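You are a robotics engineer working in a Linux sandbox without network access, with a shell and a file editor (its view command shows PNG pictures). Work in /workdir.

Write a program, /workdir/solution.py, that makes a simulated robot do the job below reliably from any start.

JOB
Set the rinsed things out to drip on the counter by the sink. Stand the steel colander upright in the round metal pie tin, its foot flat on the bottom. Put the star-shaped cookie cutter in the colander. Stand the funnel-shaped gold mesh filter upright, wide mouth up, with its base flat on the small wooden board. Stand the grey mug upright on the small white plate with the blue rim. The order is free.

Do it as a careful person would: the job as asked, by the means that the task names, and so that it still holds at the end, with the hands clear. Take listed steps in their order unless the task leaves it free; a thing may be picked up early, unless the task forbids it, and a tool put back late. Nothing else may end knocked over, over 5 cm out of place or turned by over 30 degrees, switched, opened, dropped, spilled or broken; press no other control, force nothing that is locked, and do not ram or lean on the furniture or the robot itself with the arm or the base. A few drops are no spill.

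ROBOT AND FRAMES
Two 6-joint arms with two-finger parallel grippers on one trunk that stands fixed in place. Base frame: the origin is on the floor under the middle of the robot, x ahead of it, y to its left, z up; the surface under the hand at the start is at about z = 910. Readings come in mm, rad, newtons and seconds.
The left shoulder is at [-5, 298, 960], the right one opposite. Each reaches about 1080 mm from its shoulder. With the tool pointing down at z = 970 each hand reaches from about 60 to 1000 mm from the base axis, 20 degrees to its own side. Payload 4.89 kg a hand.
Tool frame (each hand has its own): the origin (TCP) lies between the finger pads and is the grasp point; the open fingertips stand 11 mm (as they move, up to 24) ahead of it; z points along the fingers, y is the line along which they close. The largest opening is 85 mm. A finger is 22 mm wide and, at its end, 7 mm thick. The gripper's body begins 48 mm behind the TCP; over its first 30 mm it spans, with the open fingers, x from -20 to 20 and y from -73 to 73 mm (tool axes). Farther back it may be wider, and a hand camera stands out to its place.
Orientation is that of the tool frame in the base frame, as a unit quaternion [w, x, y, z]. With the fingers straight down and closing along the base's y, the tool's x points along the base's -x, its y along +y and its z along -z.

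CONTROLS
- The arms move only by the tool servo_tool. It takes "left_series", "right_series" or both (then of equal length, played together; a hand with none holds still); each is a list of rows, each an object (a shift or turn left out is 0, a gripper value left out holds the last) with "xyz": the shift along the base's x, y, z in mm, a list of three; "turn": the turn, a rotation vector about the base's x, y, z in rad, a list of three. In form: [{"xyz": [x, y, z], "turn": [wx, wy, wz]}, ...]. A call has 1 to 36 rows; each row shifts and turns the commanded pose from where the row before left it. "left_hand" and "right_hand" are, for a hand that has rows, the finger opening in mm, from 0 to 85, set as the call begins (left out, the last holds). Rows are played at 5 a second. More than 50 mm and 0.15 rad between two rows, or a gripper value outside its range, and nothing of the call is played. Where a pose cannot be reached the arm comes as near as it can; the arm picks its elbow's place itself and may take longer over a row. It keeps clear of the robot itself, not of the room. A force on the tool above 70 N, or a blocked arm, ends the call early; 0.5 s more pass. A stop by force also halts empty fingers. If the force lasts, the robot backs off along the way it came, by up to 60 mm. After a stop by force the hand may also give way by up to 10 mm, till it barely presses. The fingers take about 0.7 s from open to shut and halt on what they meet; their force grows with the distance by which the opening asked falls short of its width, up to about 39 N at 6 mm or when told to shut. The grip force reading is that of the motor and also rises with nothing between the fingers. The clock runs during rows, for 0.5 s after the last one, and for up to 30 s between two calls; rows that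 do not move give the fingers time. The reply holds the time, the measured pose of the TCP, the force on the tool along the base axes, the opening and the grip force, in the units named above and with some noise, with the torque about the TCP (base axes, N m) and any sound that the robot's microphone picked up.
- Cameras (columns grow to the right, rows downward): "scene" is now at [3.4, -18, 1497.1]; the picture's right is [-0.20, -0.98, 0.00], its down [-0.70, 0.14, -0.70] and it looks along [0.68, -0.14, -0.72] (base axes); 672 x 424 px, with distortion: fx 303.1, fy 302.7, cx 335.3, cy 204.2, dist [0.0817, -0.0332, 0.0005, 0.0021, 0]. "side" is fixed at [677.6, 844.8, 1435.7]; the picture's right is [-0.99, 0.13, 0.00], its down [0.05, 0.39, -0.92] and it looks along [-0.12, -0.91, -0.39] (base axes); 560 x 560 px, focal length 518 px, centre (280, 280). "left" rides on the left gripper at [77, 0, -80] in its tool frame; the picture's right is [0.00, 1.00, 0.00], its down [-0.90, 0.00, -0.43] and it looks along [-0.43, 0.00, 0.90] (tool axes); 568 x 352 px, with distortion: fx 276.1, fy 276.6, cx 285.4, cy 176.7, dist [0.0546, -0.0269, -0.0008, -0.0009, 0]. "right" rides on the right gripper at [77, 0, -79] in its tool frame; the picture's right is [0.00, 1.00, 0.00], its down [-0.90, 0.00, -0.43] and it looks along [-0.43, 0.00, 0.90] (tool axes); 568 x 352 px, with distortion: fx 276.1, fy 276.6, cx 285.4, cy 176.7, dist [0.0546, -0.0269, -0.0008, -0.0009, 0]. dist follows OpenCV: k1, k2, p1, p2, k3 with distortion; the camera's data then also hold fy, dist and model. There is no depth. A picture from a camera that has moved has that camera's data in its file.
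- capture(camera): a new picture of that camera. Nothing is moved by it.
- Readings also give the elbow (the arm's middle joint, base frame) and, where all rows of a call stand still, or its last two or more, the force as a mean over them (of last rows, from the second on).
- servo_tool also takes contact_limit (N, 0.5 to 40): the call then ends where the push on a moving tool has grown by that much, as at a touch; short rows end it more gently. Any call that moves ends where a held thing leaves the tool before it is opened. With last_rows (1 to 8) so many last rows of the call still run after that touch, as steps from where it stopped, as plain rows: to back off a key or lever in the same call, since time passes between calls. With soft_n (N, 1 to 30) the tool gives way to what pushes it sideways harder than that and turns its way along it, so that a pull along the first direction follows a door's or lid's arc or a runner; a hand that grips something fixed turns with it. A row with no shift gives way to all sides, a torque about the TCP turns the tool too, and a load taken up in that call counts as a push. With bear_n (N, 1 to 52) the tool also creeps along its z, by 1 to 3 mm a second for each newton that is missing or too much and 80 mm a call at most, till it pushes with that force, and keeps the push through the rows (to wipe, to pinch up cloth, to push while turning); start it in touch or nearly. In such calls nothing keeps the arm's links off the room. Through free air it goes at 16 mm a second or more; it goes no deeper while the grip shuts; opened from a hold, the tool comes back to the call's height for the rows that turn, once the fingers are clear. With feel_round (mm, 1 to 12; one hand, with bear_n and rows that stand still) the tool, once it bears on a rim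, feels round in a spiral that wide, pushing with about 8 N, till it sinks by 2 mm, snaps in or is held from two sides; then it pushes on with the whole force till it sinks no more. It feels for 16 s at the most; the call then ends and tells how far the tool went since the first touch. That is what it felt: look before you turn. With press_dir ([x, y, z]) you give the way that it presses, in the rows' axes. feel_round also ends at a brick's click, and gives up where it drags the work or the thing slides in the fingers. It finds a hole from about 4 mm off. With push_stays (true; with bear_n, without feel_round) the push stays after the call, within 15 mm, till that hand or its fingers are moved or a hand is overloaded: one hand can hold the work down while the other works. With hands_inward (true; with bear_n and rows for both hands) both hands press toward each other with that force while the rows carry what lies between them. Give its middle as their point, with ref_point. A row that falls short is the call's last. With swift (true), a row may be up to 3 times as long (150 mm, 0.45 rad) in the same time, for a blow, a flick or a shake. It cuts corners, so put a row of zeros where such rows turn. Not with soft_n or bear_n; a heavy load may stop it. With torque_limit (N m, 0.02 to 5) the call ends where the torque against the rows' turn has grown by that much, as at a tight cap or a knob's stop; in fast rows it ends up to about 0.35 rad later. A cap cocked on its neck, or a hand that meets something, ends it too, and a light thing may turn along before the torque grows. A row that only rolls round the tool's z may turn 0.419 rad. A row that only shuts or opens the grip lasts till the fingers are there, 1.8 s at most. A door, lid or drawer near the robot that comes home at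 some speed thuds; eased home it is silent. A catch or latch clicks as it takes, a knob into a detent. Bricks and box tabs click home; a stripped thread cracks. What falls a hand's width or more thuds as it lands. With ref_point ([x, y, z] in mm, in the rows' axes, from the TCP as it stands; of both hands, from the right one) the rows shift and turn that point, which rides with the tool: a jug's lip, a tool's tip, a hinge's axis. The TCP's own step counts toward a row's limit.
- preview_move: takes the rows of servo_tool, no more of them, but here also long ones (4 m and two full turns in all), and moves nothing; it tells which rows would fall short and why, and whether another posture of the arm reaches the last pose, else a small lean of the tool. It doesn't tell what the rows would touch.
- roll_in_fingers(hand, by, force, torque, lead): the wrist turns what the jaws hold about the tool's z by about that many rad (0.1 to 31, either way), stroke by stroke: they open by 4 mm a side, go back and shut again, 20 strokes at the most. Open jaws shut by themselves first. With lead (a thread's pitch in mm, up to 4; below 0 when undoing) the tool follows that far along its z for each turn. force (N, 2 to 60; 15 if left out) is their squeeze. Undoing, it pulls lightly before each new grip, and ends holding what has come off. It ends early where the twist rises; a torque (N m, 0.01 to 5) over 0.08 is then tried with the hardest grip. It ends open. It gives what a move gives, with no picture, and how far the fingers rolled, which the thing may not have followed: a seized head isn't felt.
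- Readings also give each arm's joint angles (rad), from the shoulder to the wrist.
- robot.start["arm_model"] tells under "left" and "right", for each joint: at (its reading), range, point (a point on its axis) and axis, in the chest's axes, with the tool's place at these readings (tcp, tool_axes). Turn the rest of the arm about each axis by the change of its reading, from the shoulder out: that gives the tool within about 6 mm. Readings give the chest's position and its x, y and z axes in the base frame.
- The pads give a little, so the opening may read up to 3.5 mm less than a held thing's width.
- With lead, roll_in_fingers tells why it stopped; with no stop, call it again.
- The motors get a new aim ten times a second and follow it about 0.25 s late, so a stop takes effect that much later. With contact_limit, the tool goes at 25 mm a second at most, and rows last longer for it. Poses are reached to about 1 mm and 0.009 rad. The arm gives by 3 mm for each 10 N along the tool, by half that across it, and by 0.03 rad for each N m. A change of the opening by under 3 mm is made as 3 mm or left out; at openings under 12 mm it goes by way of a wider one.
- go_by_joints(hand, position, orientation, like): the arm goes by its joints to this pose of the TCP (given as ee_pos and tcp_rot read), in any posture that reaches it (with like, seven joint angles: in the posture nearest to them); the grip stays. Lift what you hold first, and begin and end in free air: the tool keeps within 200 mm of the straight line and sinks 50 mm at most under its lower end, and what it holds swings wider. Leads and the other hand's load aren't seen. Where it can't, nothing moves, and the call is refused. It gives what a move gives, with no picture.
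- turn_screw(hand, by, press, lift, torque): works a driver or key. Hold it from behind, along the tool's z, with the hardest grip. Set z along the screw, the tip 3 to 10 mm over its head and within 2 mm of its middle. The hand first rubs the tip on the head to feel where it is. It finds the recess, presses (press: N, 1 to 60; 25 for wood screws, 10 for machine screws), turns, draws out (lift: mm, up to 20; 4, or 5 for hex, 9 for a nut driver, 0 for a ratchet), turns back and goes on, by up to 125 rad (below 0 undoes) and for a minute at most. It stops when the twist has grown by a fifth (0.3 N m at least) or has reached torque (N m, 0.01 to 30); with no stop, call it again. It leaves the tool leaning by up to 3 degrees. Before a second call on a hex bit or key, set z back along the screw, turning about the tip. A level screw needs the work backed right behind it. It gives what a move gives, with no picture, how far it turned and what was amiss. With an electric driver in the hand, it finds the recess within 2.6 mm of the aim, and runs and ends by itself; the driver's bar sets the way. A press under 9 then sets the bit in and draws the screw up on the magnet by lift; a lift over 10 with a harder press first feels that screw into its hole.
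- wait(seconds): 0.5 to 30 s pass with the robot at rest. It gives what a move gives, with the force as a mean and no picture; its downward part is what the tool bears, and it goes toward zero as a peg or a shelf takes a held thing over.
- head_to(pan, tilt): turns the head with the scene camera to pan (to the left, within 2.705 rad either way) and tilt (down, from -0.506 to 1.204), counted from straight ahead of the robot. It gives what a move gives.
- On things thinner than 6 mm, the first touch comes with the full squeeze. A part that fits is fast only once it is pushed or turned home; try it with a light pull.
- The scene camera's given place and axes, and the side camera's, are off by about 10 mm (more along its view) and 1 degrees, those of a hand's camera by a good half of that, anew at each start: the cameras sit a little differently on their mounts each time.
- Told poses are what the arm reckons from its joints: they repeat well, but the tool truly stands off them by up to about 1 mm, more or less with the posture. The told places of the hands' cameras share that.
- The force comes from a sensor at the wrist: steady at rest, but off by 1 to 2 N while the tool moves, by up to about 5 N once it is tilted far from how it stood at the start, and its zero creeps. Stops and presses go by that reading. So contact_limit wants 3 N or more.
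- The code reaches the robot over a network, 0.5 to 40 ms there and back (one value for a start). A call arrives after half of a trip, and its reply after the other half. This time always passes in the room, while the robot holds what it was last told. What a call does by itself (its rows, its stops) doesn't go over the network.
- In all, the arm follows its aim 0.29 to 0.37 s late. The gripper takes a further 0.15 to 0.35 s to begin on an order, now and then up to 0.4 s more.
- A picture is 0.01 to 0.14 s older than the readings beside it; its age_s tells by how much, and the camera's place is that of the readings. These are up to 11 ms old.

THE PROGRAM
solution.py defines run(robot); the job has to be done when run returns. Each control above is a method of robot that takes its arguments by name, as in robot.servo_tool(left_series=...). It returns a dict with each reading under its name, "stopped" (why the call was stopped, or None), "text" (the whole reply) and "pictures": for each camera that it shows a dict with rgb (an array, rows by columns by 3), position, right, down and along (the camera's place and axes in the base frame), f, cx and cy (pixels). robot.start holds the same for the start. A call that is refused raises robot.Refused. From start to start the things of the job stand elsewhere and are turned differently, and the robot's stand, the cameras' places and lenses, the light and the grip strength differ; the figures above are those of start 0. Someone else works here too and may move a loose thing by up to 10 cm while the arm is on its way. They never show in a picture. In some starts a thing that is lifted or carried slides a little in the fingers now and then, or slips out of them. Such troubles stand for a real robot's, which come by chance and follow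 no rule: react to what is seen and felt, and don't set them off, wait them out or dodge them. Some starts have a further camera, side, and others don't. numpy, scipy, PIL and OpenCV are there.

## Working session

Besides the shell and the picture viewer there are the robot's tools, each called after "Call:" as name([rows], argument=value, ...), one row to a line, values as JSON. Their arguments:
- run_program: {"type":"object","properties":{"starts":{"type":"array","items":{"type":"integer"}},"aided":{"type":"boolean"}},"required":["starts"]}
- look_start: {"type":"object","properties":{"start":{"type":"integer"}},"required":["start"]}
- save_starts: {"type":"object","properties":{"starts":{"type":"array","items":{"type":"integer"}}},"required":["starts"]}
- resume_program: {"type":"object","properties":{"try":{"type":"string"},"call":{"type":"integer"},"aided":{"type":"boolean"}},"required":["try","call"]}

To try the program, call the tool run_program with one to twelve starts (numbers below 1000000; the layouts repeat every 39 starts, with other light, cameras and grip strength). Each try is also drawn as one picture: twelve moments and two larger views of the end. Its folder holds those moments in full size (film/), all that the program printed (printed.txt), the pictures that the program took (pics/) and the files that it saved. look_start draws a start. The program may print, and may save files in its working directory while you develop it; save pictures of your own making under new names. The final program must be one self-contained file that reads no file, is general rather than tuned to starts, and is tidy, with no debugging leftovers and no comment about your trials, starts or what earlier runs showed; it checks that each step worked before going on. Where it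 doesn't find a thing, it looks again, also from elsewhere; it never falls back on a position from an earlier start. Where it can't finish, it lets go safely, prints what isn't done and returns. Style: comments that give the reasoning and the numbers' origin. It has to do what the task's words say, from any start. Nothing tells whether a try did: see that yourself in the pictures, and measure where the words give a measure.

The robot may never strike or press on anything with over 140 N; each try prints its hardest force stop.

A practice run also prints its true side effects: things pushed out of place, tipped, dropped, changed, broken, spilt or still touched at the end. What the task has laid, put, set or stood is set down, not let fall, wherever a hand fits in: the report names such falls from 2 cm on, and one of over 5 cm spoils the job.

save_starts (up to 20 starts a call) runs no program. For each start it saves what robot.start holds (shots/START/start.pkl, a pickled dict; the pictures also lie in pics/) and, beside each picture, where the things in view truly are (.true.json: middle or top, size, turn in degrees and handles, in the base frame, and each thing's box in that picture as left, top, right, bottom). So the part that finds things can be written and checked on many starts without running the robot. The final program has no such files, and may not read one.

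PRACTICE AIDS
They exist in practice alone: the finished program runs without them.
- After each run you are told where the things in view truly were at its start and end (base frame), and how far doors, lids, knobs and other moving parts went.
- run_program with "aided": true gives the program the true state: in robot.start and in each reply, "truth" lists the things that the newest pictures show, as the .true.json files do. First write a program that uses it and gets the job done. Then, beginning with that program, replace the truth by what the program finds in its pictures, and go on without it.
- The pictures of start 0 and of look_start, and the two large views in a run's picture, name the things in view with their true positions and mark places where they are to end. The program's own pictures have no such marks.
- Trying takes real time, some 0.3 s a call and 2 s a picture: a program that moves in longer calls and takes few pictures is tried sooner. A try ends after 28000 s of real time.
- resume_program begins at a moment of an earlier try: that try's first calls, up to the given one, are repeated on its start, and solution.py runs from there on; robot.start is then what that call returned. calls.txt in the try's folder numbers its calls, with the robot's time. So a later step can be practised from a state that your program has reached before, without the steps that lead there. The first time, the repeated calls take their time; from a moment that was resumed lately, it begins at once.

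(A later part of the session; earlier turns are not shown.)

View /workdir/runs/023_start87/film.png

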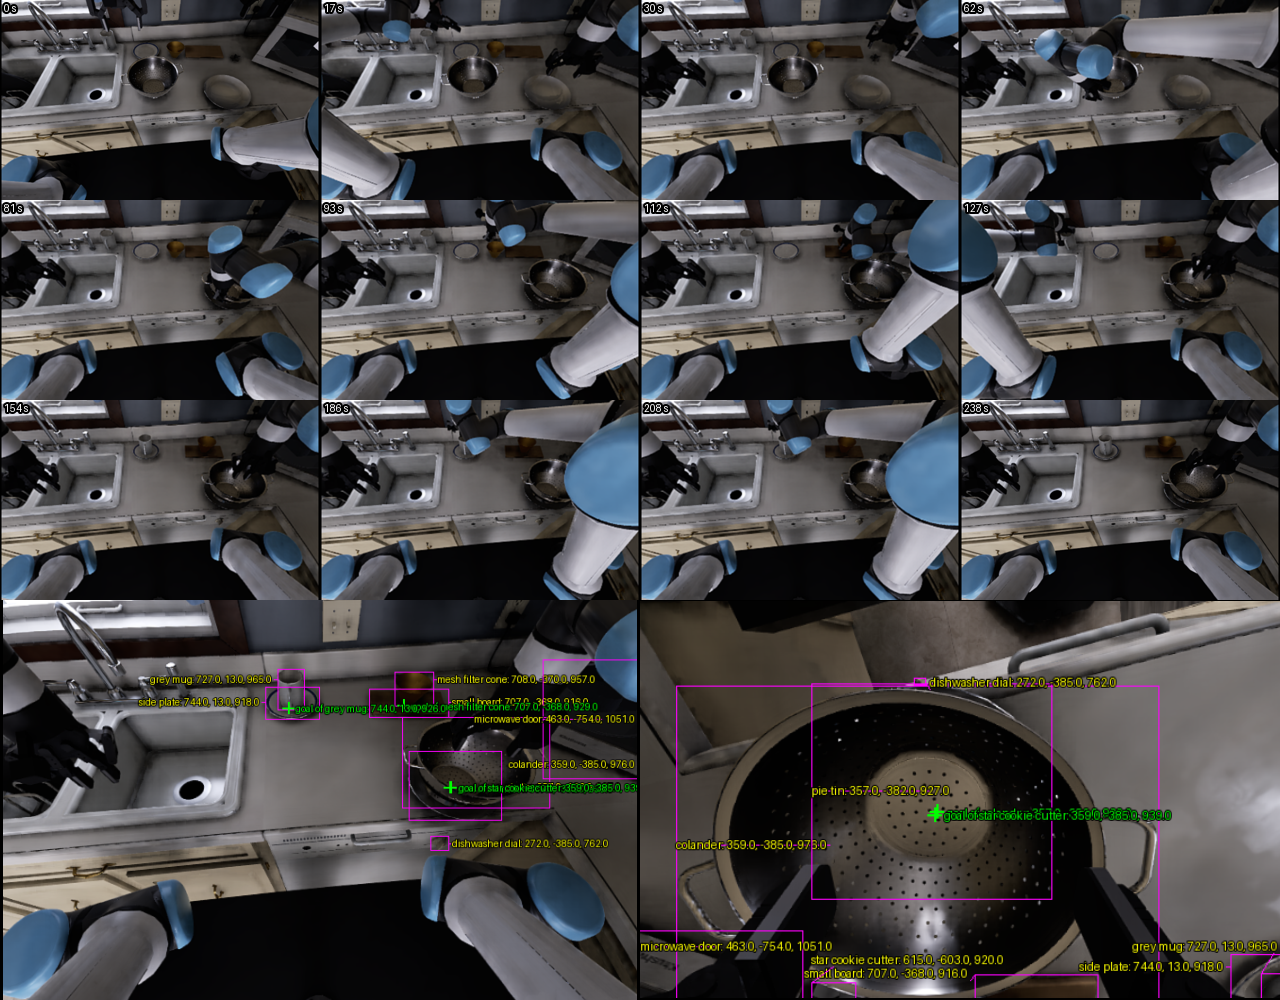

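```bash
cd /workdir && cat runs/023_start87/printed.txt; ls runs/023_start87 runs/023_start87/pics | head -150; sed -n 420,900p solution.py
```

```text
the cutter is not seen where it should be; looking again
no hand has room to take the cutter to the colander; it has to wait
no hand has room to take the cutter to the colander; it has to wait
no hand has room to take the cutter to the colander; it has to wait
no hand has room to take the cutter to the colander; it has to wait
not done: the cutter is not known to be on the colander
runs/023_start87:
calls.txt
film
film.png
pics
printed.txt
solution.py

runs/023_start87/pics:
000_left.json
000_left.png
000_right.json
000_right.png
000_scene.json
000_scene.png
000_side.json
000_side.png
001_left.json
001_left.png
002_right.json
002_right.png
003_scene.json
003_scene.png
008_left.json
008_left.png
010_left.json
010_left.png
015_left.json
015_left.png
020_right.json
020_right.png
022_right.json
022_right.png
025_right.json
025_right.png
027_right.json
027_right.png
031_right.json
031_right.png
034_right.json
034_right.png
036_right.json
036_right.png
038_right.json
038_right.png
041_right.json
041_right.png
043_right.json
043_right.png
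045_right.json
045_right.png
048_right.json
048_right.png
053_right.json
053_right.png
057_right.json
057_right.png
061_right.json
061_right.png
063_right.json
063_right.png
066_right.json
066_right.png
068_right.json
068_right.png
070_right.json
070_right.png
073_right.json
073_right.png
075_right.json
075_right.png
080_right.json
080_right.png
083_right.json
083_right.png
089_left.json
089_left.png
091_left.json
091_left.png
093_left.json
093_left.png
095_left.json
095_left.png
098_left.json
098_left.png
100_left.json
100_left.png
105_left.json
105_left.png
108_left.json
108_left.png
113_right.json
113_right.png
115_right.json
115_right.png
119_right.json
119_right.png
123_right.json
123_right.png
126_right.json
126_right.png
130_right.json
130_right.png
134_right.json
134_right.png
137_right.json
137_right.png
141_right.json
141_right.png
144_right.json
144_right.png
148_right.json
148_right.png
151_right.json
151_right.png

# What goes where, in the order of work; and all that a thing may stand on after a slip.
GOALS = {"cutter": "colander", "colander": "pie tin", "filter": "board", "mug": "plate"}
HOLDERS = {"cutter": ("colander", "pie tin", "board", "plate"), "colander": ("pie tin",),
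           "filter": ("board", "plate"), "mug": ("plate",)}


# How far a thing may sink in the fingers between two looks.  The colander's weight levers
# the pinch open, and the cutter is hidden by the pads.
SAG = {"colander": 16.0, "cutter": 16.0, "filter": 8.0, "mug": 8.0}


@dataclass
class Grip:
    """One way to take a thing."""
    tool: np.ndarray         # in the thing's frame
    opening: float           # on the way in and out
    closed: float            # about what the fingers will read
    way_in: float            # the fingers come and go along their own axis, this far
    awkward: float           # a cost, in mm of gap that it would be worth to avoid it


class Load:
    """A thing with the hand and the grip that take it."""

    def __init__(self, thing, hand, grip):
        self.thing, self.hand, self.grip = thing, hand, grip
        self.in_hand = inv(grip.tool)        # its pose in the tool frame, as last seen
        self.sag = SAG[thing.name]
        self.sight = None                    # the last picture of it, and its pose then
        self.trail = []                      # the stances that it has come by since it was lifted

    def tool_at(self, stance):
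        """The tool pose(s) that hold it upright at stance(s)."""
        return self.thing.pose_at(stance) @ inv(self.in_hand)


class World:
    """Where everything is believed to be, and how much room an arm has in it."""
    FAR = 60.0               # gaps are not told apart beyond this

    def __init__(self):
        self.kitchen = None
        self.surveyed = False
        self.things = make_things()
        self.arms = {}       # hand: (joint angles, opening)
        self.doubted = set()  # things that may not be where they were last seen
        self.failed = []     # tool poses of the grips that came to nothing
        self.astray = set()  # things that left the fingers unplanned, and may rest in any way

    def known(self):
        return [thing for thing in self.things.values() if thing.pose is not None]

    def holder(self, thing, place):
        """What a thing at this place is in or on, if not on the worktop."""
        under = [other for other in self.holders(thing) if other.covers(place)
                 and 0.6 * other.floor - 1 < place[2] - other.place[2] < other.floor + 40]
        return max(under, key=lambda other: other.place[2] + other.floor, default=None)

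    def riders(self, thing):
        """What is carried along with a thing."""
        return [other for other in self.known()
                if thing.name in GOALS and self.holder(other, other.place) is thing]

    def move(self, thing, to):
        """Give a thing a new pose; what it holds goes along."""
        for rider in self.riders(thing):
            rider.pose = to @ inv(thing.pose) @ rider.pose
        thing.pose = to

    def holders(self, thing):
        return [self.things[name] for name in HOLDERS.get(thing.name, ())
                if self.things[name].pose is not None]

    def levels(self, thing):
        """(holder, height, area of the kitchen) for all that a thing may stand on."""
        found = [(None, COUNTER, (0, WALL, -640, SINK[2])), (None, LEDGE, SINK)]
        for other in self.holders(thing):
            x, y, _ = self.in_kitchen(other.place)
            found.append((other, other.place[2] + other.floor,
                          np.array([x, x, y, y]) + other.radius * np.array([-1, 1, -1, 1])))
        return found

    def free_for(self, thing, places, holder):
        """Where the middle of a thing can be: on its holder, or beside the other things."""
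        if holder:
            return holder.covers(places)
        free = ~self.over(BASINS, places, -20)
        for other in self.known():
            if other is not thing and thing not in self.holders(other):
                free &= ~other.covers(places, other.foot)
        return free

    def in_kitchen(self, points):
        return (points - self.kitchen[:3, 3]) @ self.kitchen[:3, :3]

    def over(self, area, points, margin=0.0):
        """Whether points lie over an area of the kitchen."""
        x, y, _ = np.moveaxis(self.in_kitchen(points), -1, 0)
        return ((x > area[0] - margin) & (x < area[1] + margin)
                & (y > area[2] - margin) & (y < area[3] + margin))

    def ground(self, points):
        return np.where(self.over(SINK, points), LEDGE, COUNTER)

    def room(self, hand, joints, width, load=None, at=(), alone=False, but=()):
        """The smallest gap round the arm and its load, for a batch of joint angles.

        at names the things that the hand is working at: the pads and the load may touch
        them and the worktop, and the rest of the gripper may come 8 mm nearer to them.
        alone takes the other arm as parked, which it will be when this one moves.  The things
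        in but are left out.
        """
        tool, centres, radii = arm_balls(hand, joints, width)
        index, gripper = np.arange(len(radii)), len(hand_balls(width))
        allowance = np.select([index < PADS, index < gripper], [self.FAR, 8.0], 0.0)
        # The robot halts of itself where the gripper comes near its own arm.
        own = (np.linalg.norm(centres[:, :gripper, None] - centres[:, None, gripper + OWN_ARM], axis=-1)
               - radii[:gripper, None] - radii[gripper + OWN_ARM] - OWN_GAP).min((1, 2))
        if load:
            points, sizes = load.thing.balls
            sunk = apply(tool @ load.in_hand, points) - load.sag * UP
            centres = np.concatenate([centres, sunk], -2)
            radii, allowance = np.r_[radii, sizes], np.r_[allowance, 0 * sizes + self.FAR]
        gaps = np.full(centres.shape[:2], self.FAR)

        def meet(low, high, gap_of, allowed=0.0):
            pad = radii[:, None] + self.FAR
            near = ((centres > low - pad) & (centres < high + pad)).all(-1)
            less = np.broadcast_to(radii - allowed, gaps.shape)[near]
            gaps[near] = np.minimum(gaps[near], gap_of(centres[near]) - less)

        def meet_box(frame, half, rounded=0.0, **how):
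            span = np.abs(frame[:3, :3]) @ half
            meet(frame[:3, 3] - span, frame[:3, 3] + span,
                 lambda points: box_gap(frame, half, rounded, points), **how)

        for frame, *size in WORKTOPS:
            meet_box(self.kitchen @ frame, *size, allowed=allowance * bool(at))
        for frame, *size in FURNITURE:
            # From the first pictures alone the kitchen may be 12 mm off.
            meet_box(self.kitchen @ frame, *size, allowed=0 if self.surveyed else -12)
        for part in TRUNK:
            meet_box(*part)
        carried = [load.thing, *self.riders(load.thing)] if load else []
        for thing in self.known():
            if thing not in (*carried, *but):
                points = apply(thing.pose, thing.balls[0])
                meet(points.min(0), points.max(0), thing.gap, allowance * (thing.name in at))
        if not self.surveyed:
            # Till the things have been looked for, keep above the tallest one: the colander in the tin.
            meet_box(self.kitchen @ WORKTOPS[0][0], WORKTOPS[0][1] + 130 * UP)
        for other, (angles, opening) in self.arms.items():
            if other != hand:
                angles = PARKED if alone else angles
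                _, theirs, sizes = arm_balls(other, angles, opening)
                theirs, sizes = theirs[sizes > 12], sizes[sizes > 12] + 25
                theirs, sizes = np.vstack([theirs, arm_at(other, angles)[0][:3, 3]]), np.r_[sizes, 70]
                meet((theirs - sizes[:, None]).min(0), (theirs + sizes[:, None]).max(0),
                     lambda points: (cdist(points, theirs) - sizes).min(-1))
        # The ends of the joints' use count as walls too, at 500 mm a rad.
        return np.min([gaps.min(-1), own, 10 + 500 * spare(joints)], 0)


def spare(joints):
    """How far the joints are inside their range of use."""
    return np.minimum(joints - JOINT_USE[:, 0], JOINT_USE[:, 1] - joints).min(-1)


# ---------------------------------------------------------------- pictures and outlines
# Everything is found by its edges, in logarithmic channels: their steps do not
# change with the brightness or the colour cast of a camera.

LIGHT, WARMTH = 0, 1


@dataclass
class Outline:
    """Points on edges, in the frame of what they belong to."""
    points: np.ndarray
    along: np.ndarray        # the way that the edge runs
    across: np.ndarray       # the way across it
    channel: np.ndarray
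    rise: np.ndarray         # +1 or -1 if the channel rises or falls that way, 0 if either
    aside: np.ndarray        # for tubes: their flanks are seen this far beside the points

    def __add__(self, other):
        return Outline(*map(np.concatenate, zip(vars(self).values(), vars(other).values())))

    def __getitem__(self, which):
        return Outline(*(part[which] for part in vars(self).values()))

    def moved(self, frame):
        return replace(self, points=apply(frame, self.points), along=self.along @ frame[:3, :3].T,
                       across=self.across @ frame[:3, :3].T)


def edge(points, channel=LIGHT, rise=0, aside=0.0, face=UP):
    """An outline through these points; across is to its right, seen from the face's side."""
    along = unit(np.gradient(points, axis=0))
    same = np.ones(len(points), int)
    return Outline(points, along, unit(np.cross(along, face)),
                   same * channel, same * rise, same * float(aside))


def sides(corners, step, **kind):
    """Straight edges between corners, without the corners themselves."""
    legs = [edge(chain([a, b], step)[1:-1], **kind) for a, b in zip(corners, corners[1:])]
    return sum(legs[1:], legs[0])


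def tube(points, radius):
    """Both flanks of a tube through these points."""
    return edge(points, aside=radius) + edge(points, aside=-radius)


def pad_outline(width):
    """The light grey flanks of the two pads, which face the hand camera (tool frame)."""
    x, front, back, parts = 11.0, fingertip(width) - 2.9, fingertip(width) - 37.9, []
    for s in (-1, 1):
        inner, outer = s * (width / 2 + 1.3), s * (width / 2 + 6.6)
        face = np.array([s, 0.0, 0.0])
        # The short front edge gets more points: it alone keeps a fit from sliding along the pads.
        parts += [sides([(x, outer, front - 11), (x, outer, back), (x, inner, back),
                         (x, inner, front)], 1.2, rise=1, face=face),
                  sides([(x, inner, front), (x, outer, front)], 0.35, face=face)]
    return sum(parts[1:], parts[0])


class View:
    """One picture.  mount is the correction to the told camera pose, shared by its camera."""

    def __init__(self, picture, mount, tool=None, width=None):
        axes = np.array([picture["right"], picture["down"], picture["along"]], float).T
        self.told = pose(picture["position"], Rotation.from_matrix(axes).as_matrix())
        self.mount, self.tool, self.width = mount, tool, width
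        self.focal = np.array([picture["f"], picture.get("fy", picture["f"])])
        self.middle = np.array([picture["cx"], picture["cy"]])
        self.lens = picture.get("dist", np.zeros(5))
        rgb = cv2.GaussianBlur(np.asarray(picture["rgb"], np.float32), (0, 0), 0.7)
        # The added floor keeps the grain of dark parts from looking like edges.
        rgb += 3 + 0.2 * np.median(rgb)
        warmth = np.log((rgb[..., 0] + rgb[..., 1]) / (2 * rgb[..., 2]))
        self.channels = np.dstack([np.log(rgb.mean(-1)), warmth - np.median(warmth)])
        self.slopes = [slopes(self.channels[..., c], 0.7) for c in (LIGHT, WARMTH)]
        self.grain = np.array([np.median(np.linalg.norm(s, axis=-1)) for s in self.slopes])
        self.size = np.array(rgb.shape[1::-1])
        self.blocked = np.zeros(rgb.shape[:2], np.uint8)

    @property
    def pose(self):
        return self.told @ self.mount.pose

    def pixels(self, seen):
        """Pixels of points in camera axes; far off the picture for what the lens cannot see."""
        flat = seen[..., :2] / np.maximum(seen[..., 2:], 1e-3)
        x, y = flat[..., 0], flat[..., 1]
        k1, k2, p1, p2, k3 = self.lens
        r2 = np.minimum(x * x + y * y, 2.0)
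        grow = 1 + r2 * (k1 + r2 * (k2 + r2 * k3))
        skew = np.where(r2 < 2.0, 2 * (p1 * y + p2 * x), 0)
        bent = flat * (grow + skew)[..., None] + r2[..., None] * [p2, p1]
        return np.clip(bent * self.focal + self.middle, -3000, 3000).astype(np.float32)

    def project(self, points):
        return self.pixels((points - self.pose[:3, 3]) @ self.pose[:3, :3])

    def paint_balls(self, mask, centres, radii):
        """Mark in a mask what these balls cover."""
        seen = apply(inv(self.pose), centres)
        sphere = np.vstack([ring(np.cos(a), np.sin(a), 10) for a in (-1.1, -0.4, 0.4, 1.1)])
        for centre, radius in zip(seen, radii):
            if centre[2] > radius:
                self.paint_hull(mask, centre + 1.1 * radius * sphere)

    def paint_hull(self, mask, seen):
        """Mark in a mask the convex hull of points in camera axes."""
        seen = seen[seen[:, 2] > 5]
        if len(seen) > 2:
            cv2.fillConvexPoly(mask, cv2.convexHull(self.pixels(seen).astype(np.int32)), 1)

    def trace(self, outline, frame):
        """An outline in this picture: pixels, edge normals, and the points in camera axes."""
        local = inv(self.pose) @ frame
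        seen = apply(local, outline.points)
        pixels = self.pixels(seen)
        run, over = (self.pixels(apply(local, outline.points + way)) - pixels
                     for way in (outline.along, outline.across))
        normal = unit(run[..., ::-1] * [1, -1])
        normal *= np.where(dot(normal, over) < 0, -1, 1)[..., None]
        scale = self.focal[0] / np.maximum(seen[..., 2], 1e-3)
        return pixels + normal * (outline.aside * scale)[..., None], normal, seen

    def open_at(self, pixels, mask):
        """Which pixels lie in the picture and are not masked."""
        inside = ((pixels > 3) & (pixels < self.size - 4)).all(-1)
        return inside & (sample(mask, pixels, cv2.INTER_NEAREST) == 0)

    def support(self, outline, pixels, normal):
        """From -1 to 1: how well the picture bears an edge out at these pixels; clutter gives 0."""
        warm = outline.channel == WARMTH
        slope = np.where(warm[:, None], *(sample(self.slopes[c], pixels) for c in (WARMTH, LIGHT)))
        rise, total = dot(slope, normal), dot(slope, slope)
        full = total + (2 * self.grain[outline.channel] + FAINT)**2
        return np.where(outline.rise == 0, 2 * rise**2 - total,
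                        outline.rise * rise * np.abs(rise)) / full

    def match(self, outline, frame, mask):
        """Summed support for an outline at a pose (or batch), and how many points were seen."""
        pixels, normal, _ = self.trace(outline, frame)
        seen = self.open_at(pixels, mask)
        return (self.support(outline, pixels, normal) * seen).sum(-1), seen.sum(-1)


# Edges count once they are steeper than the grain and than 1 % a pixel.
FAINT = 0.01


def slopes(image, blur):
    """The change of an image for a pixel's step to the right and down."""
    image = cv2.GaussianBlur(image, (0, 0), blur)
    return np.dstack([cv2.Sobel(image, cv2.CV_32F, 1, 0), cv2.Sobel(image, cv2.CV_32F, 0, 1)]) / 8


def sample(image, pixels, how=cv2.INTER_LINEAR):
    """The values of an image at pixels of any batch shape."""
    maps = np.asarray(pixels, np.float32).reshape(-1, pixels.shape[-2], 2)
    values = cv2.remap(image, maps, None, how, borderMode=cv2.BORDER_REPLICATE)
    return values.reshape(pixels.shape[:-1] + image.shape[2:])


@dataclass(eq=False)
class Unknown:
    """A pose to be fitted, with how far each of x, y, z and the three turns may stray."""
    pose: np.ndarray
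    spread: tuple = (0,) * 6

    def __post_init__(self):
        self.prior = self.pose.copy()


@dataclass
class Sighting:
    """An outline that rides on an unknown pose, as one picture shows it outside a mask."""
    view: View
    what: Unknown
    outline: Outline
    mask: np.ndarray


def nearest_edges(sighting, reach):
    """Offsets (mm) from an outline to the best edges within reach, with their derivatives."""
    view, outline = sighting.view, sighting.outline
    pixels, normal, seen = view.trace(outline, sighting.what.pose)
    keep = view.open_at(pixels, sighting.mask)
    if not keep.any():
        return None
    outline, pixels, normal, seen = outline[keep], pixels[keep], normal[keep], seen[keep]
    scale = view.focal[0] / seen[:, 2]
    steps = np.linspace(-1, 1, 33)[:, None]
    span = np.clip(reach * scale, 1.5, 14)
    probes = pixels + (steps * span)[..., None] * normal
    rise = np.where(outline.channel == WARMTH,
                    *(dot(sample(view.slopes[c], probes), normal) for c in (WARMTH, LIGHT)))
    rise = np.where(outline.rise == 0, np.abs(rise), rise * outline.rise)
    support = view.support(outline, probes, normal)
    peak = (rise[1:-1] >= rise[2:]) & (rise[1:-1] > rise[:-2])
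    merit = (np.maximum(support, 0) * np.sqrt(np.abs(rise)) * np.exp(-1.5 * steps**2))[1:-1] * peak
    best, each = merit.argmax(0) + 1, np.arange(len(pixels))
    offset = steps[best, 0] * span / scale
    # An edge is good to half a pixel, and the outlines to about 0.7 mm.
    weight = np.maximum(support[best, each], 0) * (merit.max(0) > 0) / (0.5 + (0.5 / scale)**2)
    push = np.c_[normal, -dot(normal, seen[:, :2]) / seen[:, 2]]
    own = push @ (inv(view.pose) @ sighting.what.pose)[:3, :3]
    return (offset, weight, np.c_[own, np.cross(outline.points, own)],
            -np.c_[push, np.cross(seen, push)])


def fit(sightings, free, reaches=(5, 4, 3, 2.5, 2, 2)):
    """Move the free poses (things, kitchen, camera mounts) till the outlines lie on edges."""
    slot = {unknown: np.arange(6) + 6 * i for i, unknown in enumerate(free)}
    firmness = 1 / np.maximum(np.concatenate([u.spread for u in free]), 1e-6)**2
    for reach in reaches:
        strayed = [inv(u.prior) @ u.pose for u in free]
        matrix = np.diag(firmness)
        vector = -firmness * np.concatenate(
            [np.r_[s[:3, 3], turn_between(np.eye(3), s[:3, :3])] for s in strayed])
        for sighting in sightings:
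            found = nearest_edges(sighting, reach)
            if found is None:
                continue
            offset, weight, by_pose, by_mount = found
            # Errors along one outline hang together: it counts as 30 points at most.
            weight = weight / (1 + (2 * offset / reach)**2) * min(1, 30 / len(offset))
            rows = np.zeros((len(offset), len(vector)))
            for unknown, part in ((sighting.what, by_pose), (sighting.view.mount, by_mount)):
                if unknown in slot:
                    rows[:, slot[unknown]] = part
            matrix += rows.T @ (rows * weight[:, None])
            vector += rows.T @ (weight * offset)
        step = np.linalg.solve(matrix, vector)
        for unknown in free:
            move = step[slot[unknown]]
            unknown.pose = unknown.pose @ pose(move[:3], turn(move[3:]))


def fit_mount(view):
    """Find how a hand camera sits on its mount from where its picture shows the pads."""
    outline, clear = pad_outline(view.width), 0 * view.blocked
    # The camera may sit 12 mm to a side and, more along its view, 24 mm ahead or back.
    sideways, ahead = np.arange(-12, 12.1, 0.8), np.arange(-24, 24.1, 1.5)
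    shifts = np.array(list(itertools.product(sideways, sideways, ahead)))
    trials = shifted(view.tool, -shifts @ view.pose[:3, :3].T)
    scores = np.concatenate([view.match(outline[::2], part, clear)[0]
                             for part in np.array_split(trials, 8)])
    view.mount.pose = view.mount.pose @ pose(shifts[scores.argmax()])
    fit([Sighting(view, Unknown(view.tool), outline, clear)], [view.mount],
        (1.5, 1.5, 1.2, 1, 1, 1))


class Chart:
    """Pictures laid on level planes over an area, in which outlines are searched."""

    def __init__(self, views, mask_of, frame, area, step=2.0):
        self.views, self.mask_of, self.frame, self.step = views, mask_of, frame, step
        x, y = np.meshgrid(np.arange(*area[:2], step), np.arange(*area[2:], step))
        self.places = np.dstack([x, y, 0 * x]) @ frame[:3, :3].T + frame[:3, 3]
        self.layers = {}

    def layer(self, height, channel):
        """Summed over the views: edge directions, edge directions up to their sign, cover."""
        if (height, channel) not in self.layers:
            total = np.zeros((5,) + self.places.shape[:2], np.float32)
            for view in self.views:
                pixels = view.project(self.places + height * UP)
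                seen = view.open_at(pixels, self.mask_of(view, height))
                if seen.sum() < 100:
                    continue
                zoom = np.linalg.norm(np.gradient(pixels, axis=1), axis=-1)
                image = cv2.GaussianBlur(view.channels[..., channel], (0, 0),
                                         max(0.3, 0.4 * np.median(zoom[seen])))
                x, y = np.moveaxis(slopes(sample(image, pixels), 1.0), -1, 0)
                steep = np.hypot(x, y)
                full = steep**2 + (2 * np.median(steep[seen]) + FAINT)**2
                trust = seen * np.minimum(zoom / 1.5, 1)**2       # far pictures count less
                total += np.array([x * steep, y * steep, x * x - y * y, 2 * x * y, full]) * trust / full
            self.layers[height, channel] = total
        return self.layers[height, channel]

    def search(self, outline, ground, yaws):
        """For each yaw and place the score of the outline, standing at that height."""
        rows, columns = self.places.shape[:2]
        scores = np.zeros((len(yaws), rows, columns), np.float32)
        for score, yaw in zip(scores, yaws):
            cover = np.full_like(score, 0.5 * len(outline.points))   # little seen, little trust
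            across = outline.across @ yawed(yaw).T
            points = outline.points @ yawed(yaw).T + across * outline.aside[:, None]
            for (x, y, z), (u, v, _), channel, rise in zip(points, across, outline.channel,
                                                           outline.rise):
                i, j = round(y / self.step), round(x / self.step)
                if abs(i) >= rows or abs(j) >= columns:
                    continue
                into = np.s_[max(-i, 0):rows - max(i, 0), max(-j, 0):columns - max(j, 0)]
                part = self.layer(ground + round(z), channel)[
                    :, max(i, 0):rows + min(i, 0), max(j, 0):columns + min(j, 0)]
                if rise:
                    score[into] += float(rise * u) * part[0] + float(rise * v) * part[1]
                else:
                    score[into] += float(u * u - v * v) * part[2] + float(2 * u * v) * part[3]
                cover[into] += part[4]
            score /= cover
        return scores

    def peaks(self, scores, ground, yaws, count=1):
        """(score, pose) of the highest peaks of these scores that lie 20 mm apart."""
        top = scores.max(0)
        cells = np.argwhere((top > 0) & (top == ndimage.maximum_filter(top, round(40 / self.step))))
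        return [(top[i, j], pose(self.places[i, j] + ground * UP,
                                 self.frame[:3, :3] @ yawed(yaws[scores[:, i, j].argmax()])))
                for i, j in sorted(cells, key=lambda cell: -top[tuple(cell)])[:count]]
```

```bash
cd /workdir && sed -n 1380,1800p solution.py
```

```text
    else:
        yield body_grips(thing)
        grips = rim_grips(thing, 37.6, 0.0, 27.0, 4.0, 34.0, [0, 25, 35, 41, 47, 52])
    yield grips
    # Where a neighbour stands close, the fingers are opened only 5 mm to each side.
    narrow = max(grip.closed for grip in grips) + 10 + 8 * (thing.name == "colander")
    yield [replace(grip, opening=narrow) for grip in grips]


def backed(tool, by):
    """Tool pose(s) drawn back along the fingers."""
    return tool @ pose(-np.multiply.outer(by, UP))


def seat(target):
    """Where the foot of a thing goes on a target."""
    return target.place + target.floor * UP


def least_room(world, hand, tools, width, **how):
    """The room at tool poses of any batch shape; those out of reach are not worked out."""
    joints = joints_for(hand, tools)
    room, within = np.full(joints.shape[:-1], -np.inf), spare(joints) > 0
    if within.any():
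        room[within] = np.concatenate([world.room(hand, part, width, alone=True, **how) for part in
                                       np.array_split(joints[within], within.sum() // 300 + 1)])
    return room


def room_to_take(world, hand, thing, grips):
    """For each grip the room on the way in and on the way up."""
    tools, opening = np.array([grip.tool for grip in grips]), grips[0].opening
    lengths = np.array([grip.way_in for grip in grips])
    way = [backed(thing.pose @ tools, share * lengths) for share in (0, 0.4, 1)]
    room = least_room(world, hand, np.array(way), opening, at=[thing.name]).min(0)
    way = way_up(thing)[0][:, None] @ tools
    room = np.minimum(room, least_room(world, hand, way, opening, at=[thing.name], but=[thing]).min(0))
    pads = apply(thing.pose @ tools, hand_balls(opening)[:PADS, :3])
    grounded = (pads[..., 2] - world.ground(pads)).min(-1) < 3.5     # the middles of 4.5 mm balls
    return np.where(grounded | rolls_over(joints_for(hand, way)), -np.inf, room)


def rolls_over(way):
    """Whether the wrist would have to pass the end of its roll along a way of joint angles."""
    return (np.abs(np.diff(way[..., 5], axis=0)) > 2).any(0)


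def ways_to_set(world, load, target):
    """Stances just over the target from which a load can be set down, and what each is worth."""
    hand, grip, start = load.hand, load.grip, load.thing.stance
    clearance = target.height - target.floor + lift_for(load.thing)
    yaws = start[3] + rad(np.arange(-180, 181, 15))
    stances = np.c_[np.tile(seat(target), (len(yaws), 1)), yaws]
    tools = load.tool_at(stances)
    at = [target.name, load.thing.name]
    room = least_room(world, hand, np.array([shifted(tools, share * clearance * UP)
                                             for share in (0, 0.5, 1)]),
                      grip.closed, load=load, at=at).min(0)
    if room.max() > 0:
        room = np.minimum(room, least_room(world, hand, np.array([tools, backed(tools, grip.way_in)]),
                                           grip.opening, at=at, but=[load.thing]).min(0))
    way = joints_for(hand, load.tool_at(np.linspace(start, stances, 12)))
    room[rolls_over(way)] = -np.inf
    value = worth(room, way[-1]) - 3 * np.abs(yaws - start[3])
    return stances + [0, 0, clearance, 0], np.where(room < TIGHT_GAP, -np.inf, value)


def worth(room, joints):
    """Room counts up to 25 mm; joints are better kept 0.3 rad inside their range."""
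    return np.minimum(room, 25) - 20 * np.maximum(0.3 - spare(joints), 0)


def plan_delivery(world, load, target, start):
    """A way for a load from this stance to just over the target."""
    stances, value = ways_to_set(world, load, target)
    for i in np.argsort(-value)[:min(2, np.isfinite(value).sum())]:
        with contextlib.suppress(NoRoom):
            return plan_carry(world, load, start, stances[i], target)
    raise NoRoom(f"there is no room to take the {load.thing.name} to the {target.name}")


def plan_loads(world, thing, target):
    """Yields hands and grips that can take a thing and set it on the target, the best first."""
    for grips in grips_for(thing):
        yield from best_loads(world, thing, target, grips)


def best_loads(world, thing, target, grips):
    """Ranks grips by their room at both ends, and yields those that have a way between."""
    plans = []
    for hand in INWARD:
        room = room_to_take(world, hand, thing, grips)
        tools = thing.pose @ np.array([grip.tool for grip in grips])
        taking = worth(room, joints_for(hand, tools)) - [grip.awkward for grip in grips]
        for tool in world.failed:        # the next try is better made from another side
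            taking -= 12 * (np.linalg.norm(tools[:, :3, 3] - tool[:3, 3], axis=-1) < 40) * (
                tools[:, :3, 2] @ tool[:3, 2] > np.cos(rad(18)))
        for i in np.argsort(-taking)[:90]:
            if room[i] < TIGHT_GAP or (len(plans) > 8 and taking[i] + 25 < max(p[0] for p in plans)):
                continue
            load = Load(thing, hand, grips[i])
            setting = ways_to_set(world, load, target)[1].max()
            if np.isfinite(setting):
                plans.append((taking[i] + setting, load))
    for _, load in sorted(plans, key=lambda plan: -plan[0])[:6]:
        with contextlib.suppress(NoRoom):
            plan_delivery(world, load, target, way_up(thing)[1])
            yield load


def plan_look(world, hand, point, distance, slant, not_from):
    """(worth, tool pose) of the best look at a point from this far, about this far off plumb."""
    axes = np.array([yawed(way) @ turn([0, -tilt, 0]) @ np.diag([-1.0, 1, -1]) @ yawed(roll)
                     for tilt in rad([0, 15, 30, 45, 60])
                     for way in (rad(np.arange(0, 360, 20)) if tilt else [0.0])
                     for roll in rad(np.arange(0, 360, 20))])
    # The point goes 7 degrees above the picture's middle, away from the fingers.
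    sight = axes @ CAMERA_AXES @ unit(np.array([0, -0.12, 1]))
    axes, sight = axes[sight[:, 2] < -0.6], sight[sight[:, 2] < -0.6]
    eyes = point - distance * sight
    tools = pose(eyes - axes @ CAMERA_PLACE, axes)
    room, joints = least_room(world, hand, tools, FULL_OPEN), joints_for(hand, tools)
    travel = np.linalg.norm((joints - world.arms[hand][0]) * JOINT_MM, axis=-1)
    score = worth(room, joints) - 25 * np.abs(np.arccos(-sight[:, 2]) - slant) - travel / 120
    for eye in not_from:
        score -= 30 * np.exp(-np.linalg.norm(eyes - eye, axis=-1) / 70)
    score[room < SAFE_GAP] = -np.inf
    return score.max(), tools[score.argmax()]


# ---------------------------------------------------------------- moving

# Paces in mm and rad a row, of which there are five a second (the limit is 50 and 0.15).
BRISK, STEADY, SLOW, CREEP = (42.0, 0.13), (20.0, 0.08), (8.0, 0.04), (1.5, 0.02)
TOUCH = 4.0                  # N; the reading of a moving tool is off by up to 2


class Rig:
    """The robot, driven by the poses of its tools.  One arm is out at a time."""

    def __init__(self, robot, world):
        self.robot, self.world = robot, world
        self.read(robot.start)

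    def read(self, reply):
        self.reply = reply
        self.world.arms = {hand: (joints_for(hand, self.tool(hand)), self.width(hand))
                           for hand in INWARD}

    def tool(self, hand):
        axes = Rotation.from_quat(np.roll(self.reply[hand + "_tcp_rot"], -1)).as_matrix()
        return pose(self.reply[hand + "_ee_pos"], axes)

    def width(self, hand):
        return float(np.clip(self.reply[hand + "_width"], 0, FULL_OPEN))

    def picture(self, camera):
        return self.robot.capture(camera=camera)["pictures"][camera]

    def play(self, hand, tools, **options):
        """One row for each tool pose; returns why the call stopped early, or None."""
        rows = [{"xyz": (b[:3, 3] - a[:3, 3]).tolist(),
                 "turn": turn_between(a[:3, :3], b[:3, :3]).tolist()}
                for a, b in zip([self.tool(hand), *tools], tools)]
        try:
            self.read(self.robot.servo_tool(**{hand + "_series": rows}, **options))
        except self.robot.Refused as refusal:
            raise Trouble(f"the {hand} arm's move was refused: {refusal}") from refusal
        if "left the tool" in (self.reply["stopped"] or ""):
            raise Slipped(f"what the {hand} hand held has slipped out")
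        return self.reply["stopped"]

    def open_to(self, hand, width):
        self.play(hand, [self.tool(hand)], **{hand + "_hand": float(width)})

    def follow(self, hand, tool_at, pace, **options):
        """Go along tool_at(0 to 1), easing in and out; returns why it stopped early, or None."""
        probe = tool_at(np.linspace(0, 1, 13))
        # Also small corrections, which are not planned, must keep off the furniture.
        room = self.world.room(hand, joints_for(hand, probe), self.width(hand),
                               at=["worktop"], but=self.world.known())
        if room.min() < min(room[0], 2) - 2:
            raise NoRoom(f"the {hand} arm would come too near the furniture")
        need = max((np.array(apart(a, b)) / pace).max() for a, b in zip(probe, probe[1:]))
        count = int(np.ceil(12 * need)) + 2      # the eased ends, of 1/3 and 2/3 steps, lose two rows
        steps = np.minimum(np.minimum(np.arange(count) + 1, count - np.arange(count)), 3)
        tools = tool_at(np.cumsum(steps) / steps.sum())
        for part in np.array_split(tools, (count + 35) // 36):
            if self.play(hand, part, **options):
                return self.reply["stopped"]
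            # A row out of reach is not reported as a stop.  The limits leave room for the
            # arm's give under a load.
            shift, twist = apart(self.tool(hand), part[-1])
            if shift > 6 or twist > 0.05:
                raise Trouble(f"the {hand} hand fell {shift:.0f} mm and {twist:.2f} rad short")
        return None

    def glide(self, hand, goal, pace=SLOW, **options):
        """Go straight to a tool pose; returns why it stopped early, or None."""
        start = self.tool(hand)
        shift, twist = goal[:3, 3] - start[:3, 3], turn_between(start[:3, :3], goal[:3, :3])
        return self.follow(hand, lambda share: pose(start[:3, 3] + np.outer(share, shift),
                                                    turn(np.outer(share, twist)) @ start[:3, :3]),
                           pace, **options)

    def travel(self, hand, path, tool_of, pace, **options):
        """Go along the legs of a planned path."""
        for a, b in zip(path, path[1:]):
            stopped = self.follow(hand, lambda share: tool_of(a + np.outer(share, b - a)),
                                  pace, **options)
            if stopped:
                raise Trouble(f"the {hand} arm was stopped on its way: {stopped}")

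    def swing(self, hand, goal, width):
        """Take an empty hand to these joint angles by a clear way."""
        start = self.world.arms[hand][0]
        if np.abs((goal - start) * JOINT_MM).max() < 8 and abs(self.width(hand) - width) < 3:
            return
        path = plan_swing(self.world, hand, goal, width)
        self.travel(hand, path, lambda joints: arm_at(hand, joints)[0], BRISK,
                    **{hand + "_hand": float(width)})

    def park(self, hand):
        self.swing(hand, PARKED, self.width(hand))

    def go(self, hand, tool, width=FULL_OPEN):
        """Take an empty hand to a tool pose, once the other one is out of the way."""
        for other in INWARD.keys() - {hand}:
            self.park(other)
        self.swing(hand, joints_for(hand, tool), width)


# ---------------------------------------------------------------- looking

# Spots (kitchen frame) whose pictures, from 300 mm, cover the counter and the sink's ledge.
SURVEY = [(520, 860), (470, 540), (170, 600), (170, 200), (440, 170)]
SECOND_SURVEY = [(310, 330), (310, 30), (310, 700), (500, 340), (90, 400), (520, 760)]
WORK_AREA = (10, 600, -120, 1000)
NEARBY = 150.0               # a thing that was moved or has fallen is first sought this far round
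ON_MOUNT = (3, 3, 7, .011, .011, .011)    # how far a camera may be off its told pose
# How far a load may stray from a guess: x, y, z and the turns about the pads' middle.
FIRM, LOOSE = (.5, .5, .5, .003, .01, .003), (2, 1.5, 3, .1, .1, .05)
ASKEW = rad(2.5)             # leans are seen to 1 degree


def unsure(thing, where, turning=()):
    """The unknown pose of a thing that keeps its level; a round outline tells no yaw."""
    return Unknown(where, (6, 6, 0.5, 0, 0, 0.15 * (thing.name in (*YAWS, *turning))))


class Eyes:
    """Keeps the world's poses up to date from the hand cameras."""

    def __init__(self, rig, world):
        self.rig, self.world = rig, world
        self.mounts = {hand: Unknown(np.eye(4), ON_MOUNT) for hand in INWARD}
        self.pads = []       # sightings of the pads, which tie each camera to its fingers
        self.vouched = set()  # things that were missed in a close look, yet had not moved

    def snap(self, hand):
        """A new picture, with the robot's own parts masked out."""
        view = View(self.rig.picture(hand), self.mounts[hand],
                    self.rig.tool(hand), self.rig.width(hand))
        self.mask_robot(view, hand)
        return view

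    def mask_robot(self, view, hand):
        """Block out the fingers of the hand that took a picture, and the other arm."""
        fingers, mask = hand_balls(view.width), 0 * view.blocked
        fingers = fingers[fingers[:, 0] < 40]
        view.paint_balls(mask, apply(view.tool, fingers[:, :3]), fingers[:, 3])
        for other in INWARD.keys() - {hand}:
            view.paint_balls(mask, *arm_balls(other, *self.world.arms[other])[1:])
        view.blocked = cv2.dilate(mask, np.ones((5, 5)))

    def mask(self, view, height, but=()):
        """What hides a level in a view: the robot, and the things that stand higher."""
        mask = view.blocked.copy()
        for thing in self.world.known():
            points = apply(thing.pose, thing.hull * [1.06, 1.06, 1.02])
            if thing not in but and points[:, 2].max() > height + 2:
                points[:, 2] = np.maximum(points[:, 2], height)
                view.paint_hull(mask, apply(inv(view.pose), points))
                view.paint_balls(mask, apply(thing.pose, thing.handles), [8.0] * len(thing.handles))
        return mask

    def find_kitchen(self):
        """Place the kitchen before any arm moves, since the wall cabinet hangs at hand height."""
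        views = [self.snap(hand) for hand in INWARD]
        for view, hand in zip(views, INWARD):
            fit_mount(view)
            self.pads.append(Sighting(view, Unknown(view.tool), pad_outline(view.width),
                                      0 * view.blocked))
            self.mask_robot(view, hand)
        yaws, total = rad(np.arange(-10, 11, 2)), 0      # the robot faces the counter
        for view in views + [View(self.rig.picture("scene"), Unknown(np.eye(4)))]:
            chart = Chart([view], self.mask, np.eye(4), (0, 1200, -1500, 1200), 5.0)
            # The cameras disagree by up to 15 mm.
            total = total + ndimage.maximum_filter(chart.search(KITCHEN_OUTLINE, 0, yaws), (1, 7, 7))
        _, self.world.kitchen = chart.peaks(ndimage.gaussian_filter(total, (0.7, 1.5, 1.5)), 0, yaws)[0]
        self.adjust(views, (16, 12, 10, 8, 6, 5, 4))
        return views

    def adjust(self, views, reaches):
        """Fit the kitchen, the things found so far and the cameras' mounts to all pictures."""
        kitchen = Unknown(self.world.kitchen, (15, 15, 0, 0, 0, .03))
        things = {thing: unsure(thing, thing.pose) for thing in self.world.known()}
        sightings = [Sighting(view, kitchen, KITCHEN_OUTLINE, self.mask(view, COUNTER))
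                     for view in views]
        for thing, unknown in things.items():
            sightings += self.sightings(thing, unknown, views)
        fit(sightings + self.pads, [kitchen, *things.values(), *self.mounts.values()], reaches)
        self.world.kitchen = kitchen.pose
        for thing, unknown in things.items():
            thing.pose = unknown.pose

    def sightings(self, thing, unknown, views, outline=None):
        """A thing's outline in each view, with all masked that may stand before it."""
        outline = outline or OUTLINES[thing.name]
        top = apply(unknown.pose, outline.points)[:, 2].mean()
        but = [thing, self.world.holder(thing, unknown.pose[:3, 3])]
        return [Sighting(view, unknown, outline, self.mask(view, top, but)) for view in views]

    def search(self, thing, views, area):
        """The likeliest upright poses of a thing in an area of the kitchen: one for each level."""
        world, outline, poses = self.world, OUTLINES[thing.name], []
        yaws = YAWS.get(thing.name, [0.0])
        for holder, ground, within in world.levels(thing):
            limits = np.c_[area, within]
            limits = np.r_[limits[0].max(), limits[1].min(), limits[2].max(), limits[3].min()]
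            if (limits[::2] >= limits[1::2]).any():
                continue
            chart = Chart(views, lambda view, height: self.mask(view, height, [thing, holder]),
                          world.kitchen, limits + (thing.radius + 8) * np.array([-1, 1, -1, 1]))
            allowed = world.over(limits, chart.places) & world.free_for(thing, chart.places, holder)
            poses += chart.peaks(allowed * chart.search(outline, ground, yaws), ground, yaws, 5)
        return sorted(poses, key=lambda peak: -peak[0])[:6]

    def believe(self, thing, sightings, credible, flat=True):
        """How far over its threshold (1) the credit for a thing is."""
        score = credit(sightings) / credible[thing.name]
        holder = self.world.holder(thing, sightings[0].what.pose[:3, 3])
        if thing.name == "cutter" and flat and holder is not self.world.things["colander"]:
            return min(score, darkness(sightings) / 0.3)     # so small an outline also fits clutter
        return score

    def find(self, thing, views, area=WORK_AREA, least=1.0):
        """Search an area for a thing; where it is found, it gets that pose."""
        found = []
        for _, guess in self.search(thing, views, area):
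            unknown = unsure(thing, guess)
            sightings = self.sightings(thing, unknown, views)
            fit(sightings, [unknown])
            found.append((self.believe(thing, sightings, CREDIBLE), unknown.pose))
        score, where = max(found, key=lambda one: one[0], default=(0, None))
        if score >= least:
            self.adopt(thing, where, views)
        return score >= least

    def find_askew(self, thing, views, place):
        """Search round a place for a thing in any attitude; this takes pictures from three sides."""
        but, found = [thing, *self.world.holders(thing)], []

        def refine(guess):
            unknown = Unknown(guess, (6, 6, 6, .12, .12, 0.15 * (thing.name in YAWS)))
            for reaches in (np.array([1.6, 1.3, 1]) * (2 + thing.radius / 25), (3, 2.5, 2, 2)):
                sightings = [Sighting(view, unknown, close_outline(thing, unknown.pose, view, False),
                                      self.mask(view, guess[2, 3] + thing.height / 2, but))
                             for view in views]
                fit(sightings, [unknown], reaches)
            found.append((credit(sightings, doubt=1) / CREDIBLE_ASKEW[thing.name], unknown.pose))
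            return max(found, key=lambda one: one[0])

        guesses = askew_guesses(thing, views, lambda view, height: self.mask(view, height, but),
                                place, NEARBY)
        for guess in guesses[:20]:
            score, where = refine(guess)
        rim = pose(thing.height * UP)
        for _ in range(20):              # a fit may have caught the wrong edge of the rim
            shake = pose(3 * dice.normal(size=3), turn(4 / thing.radius * dice.normal(size=3)))
            score, where = refine(where @ rim @ shake @ inv(rim))
        if score < 1 or lean(where) < ASKEW:     # an upright thing is placed better by the plain search
            area = self.around(place, NEARBY) if score < 1 else self.around(where[:3, 3], 10)
            if self.find(thing, views, area):
                return True
        if score >= 1:
            self.adopt(thing, where, views)
        return score >= 1

    def adopt(self, thing, where, views):
        """Give a thing the pose at which it was found."""
        self.vouched.discard(thing)
        if thing.pose is None:
            thing.pose = where
        elif thing in self.world.doubted and apart(thing.pose, where)[0] < 8:
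            self.vouched.add(thing)
        if thing.name not in YAWS:
            where = where @ pose(axes=yawed(heading(thing.pose) - heading(where)))
        if thing.name == "cutter":
            thing.rest = thing.resting(yawed(-heading(where)) @ where[:3, :3])
        self.world.move(thing, where)
        self.world.doubted.discard(thing)
        self.turn_to_handle(thing, views)

    def turn_to_handle(self, thing, views):
        """Turn a round thing to where its handles are seen; tells whether that is plain."""
        if thing.name not in HANDLES:
            return True
        sightings = self.sightings(thing, Unknown(thing.pose), views, HANDLES[thing.name])
        for sighting in sightings:
            sighting.view.paint_hull(sighting.mask, apply(
                inv(sighting.view.pose) @ thing.pose, ring(thing.radius + 1, thing.height)))
        yaws = rad(np.arange(0, 360 if thing.name == "mug" else 180, 2))
        turns = pose(axes=yawed(yaws))
        scores = sum(trust(s) * s.view.match(s.outline, thing.pose @ turns, s.mask)[0]
                     for s in sightings) / len(HANDLES[thing.name].points)
        thing.pose = thing.pose @ turns[scores.argmax()]
        # Plain means: clearly better than any yaw that is over 24 degrees away.
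        return scores.max() > np.roll(scores, -scores.argmax())[12:-12].max() + 0.12

    def confirm(self, thing, view):
```

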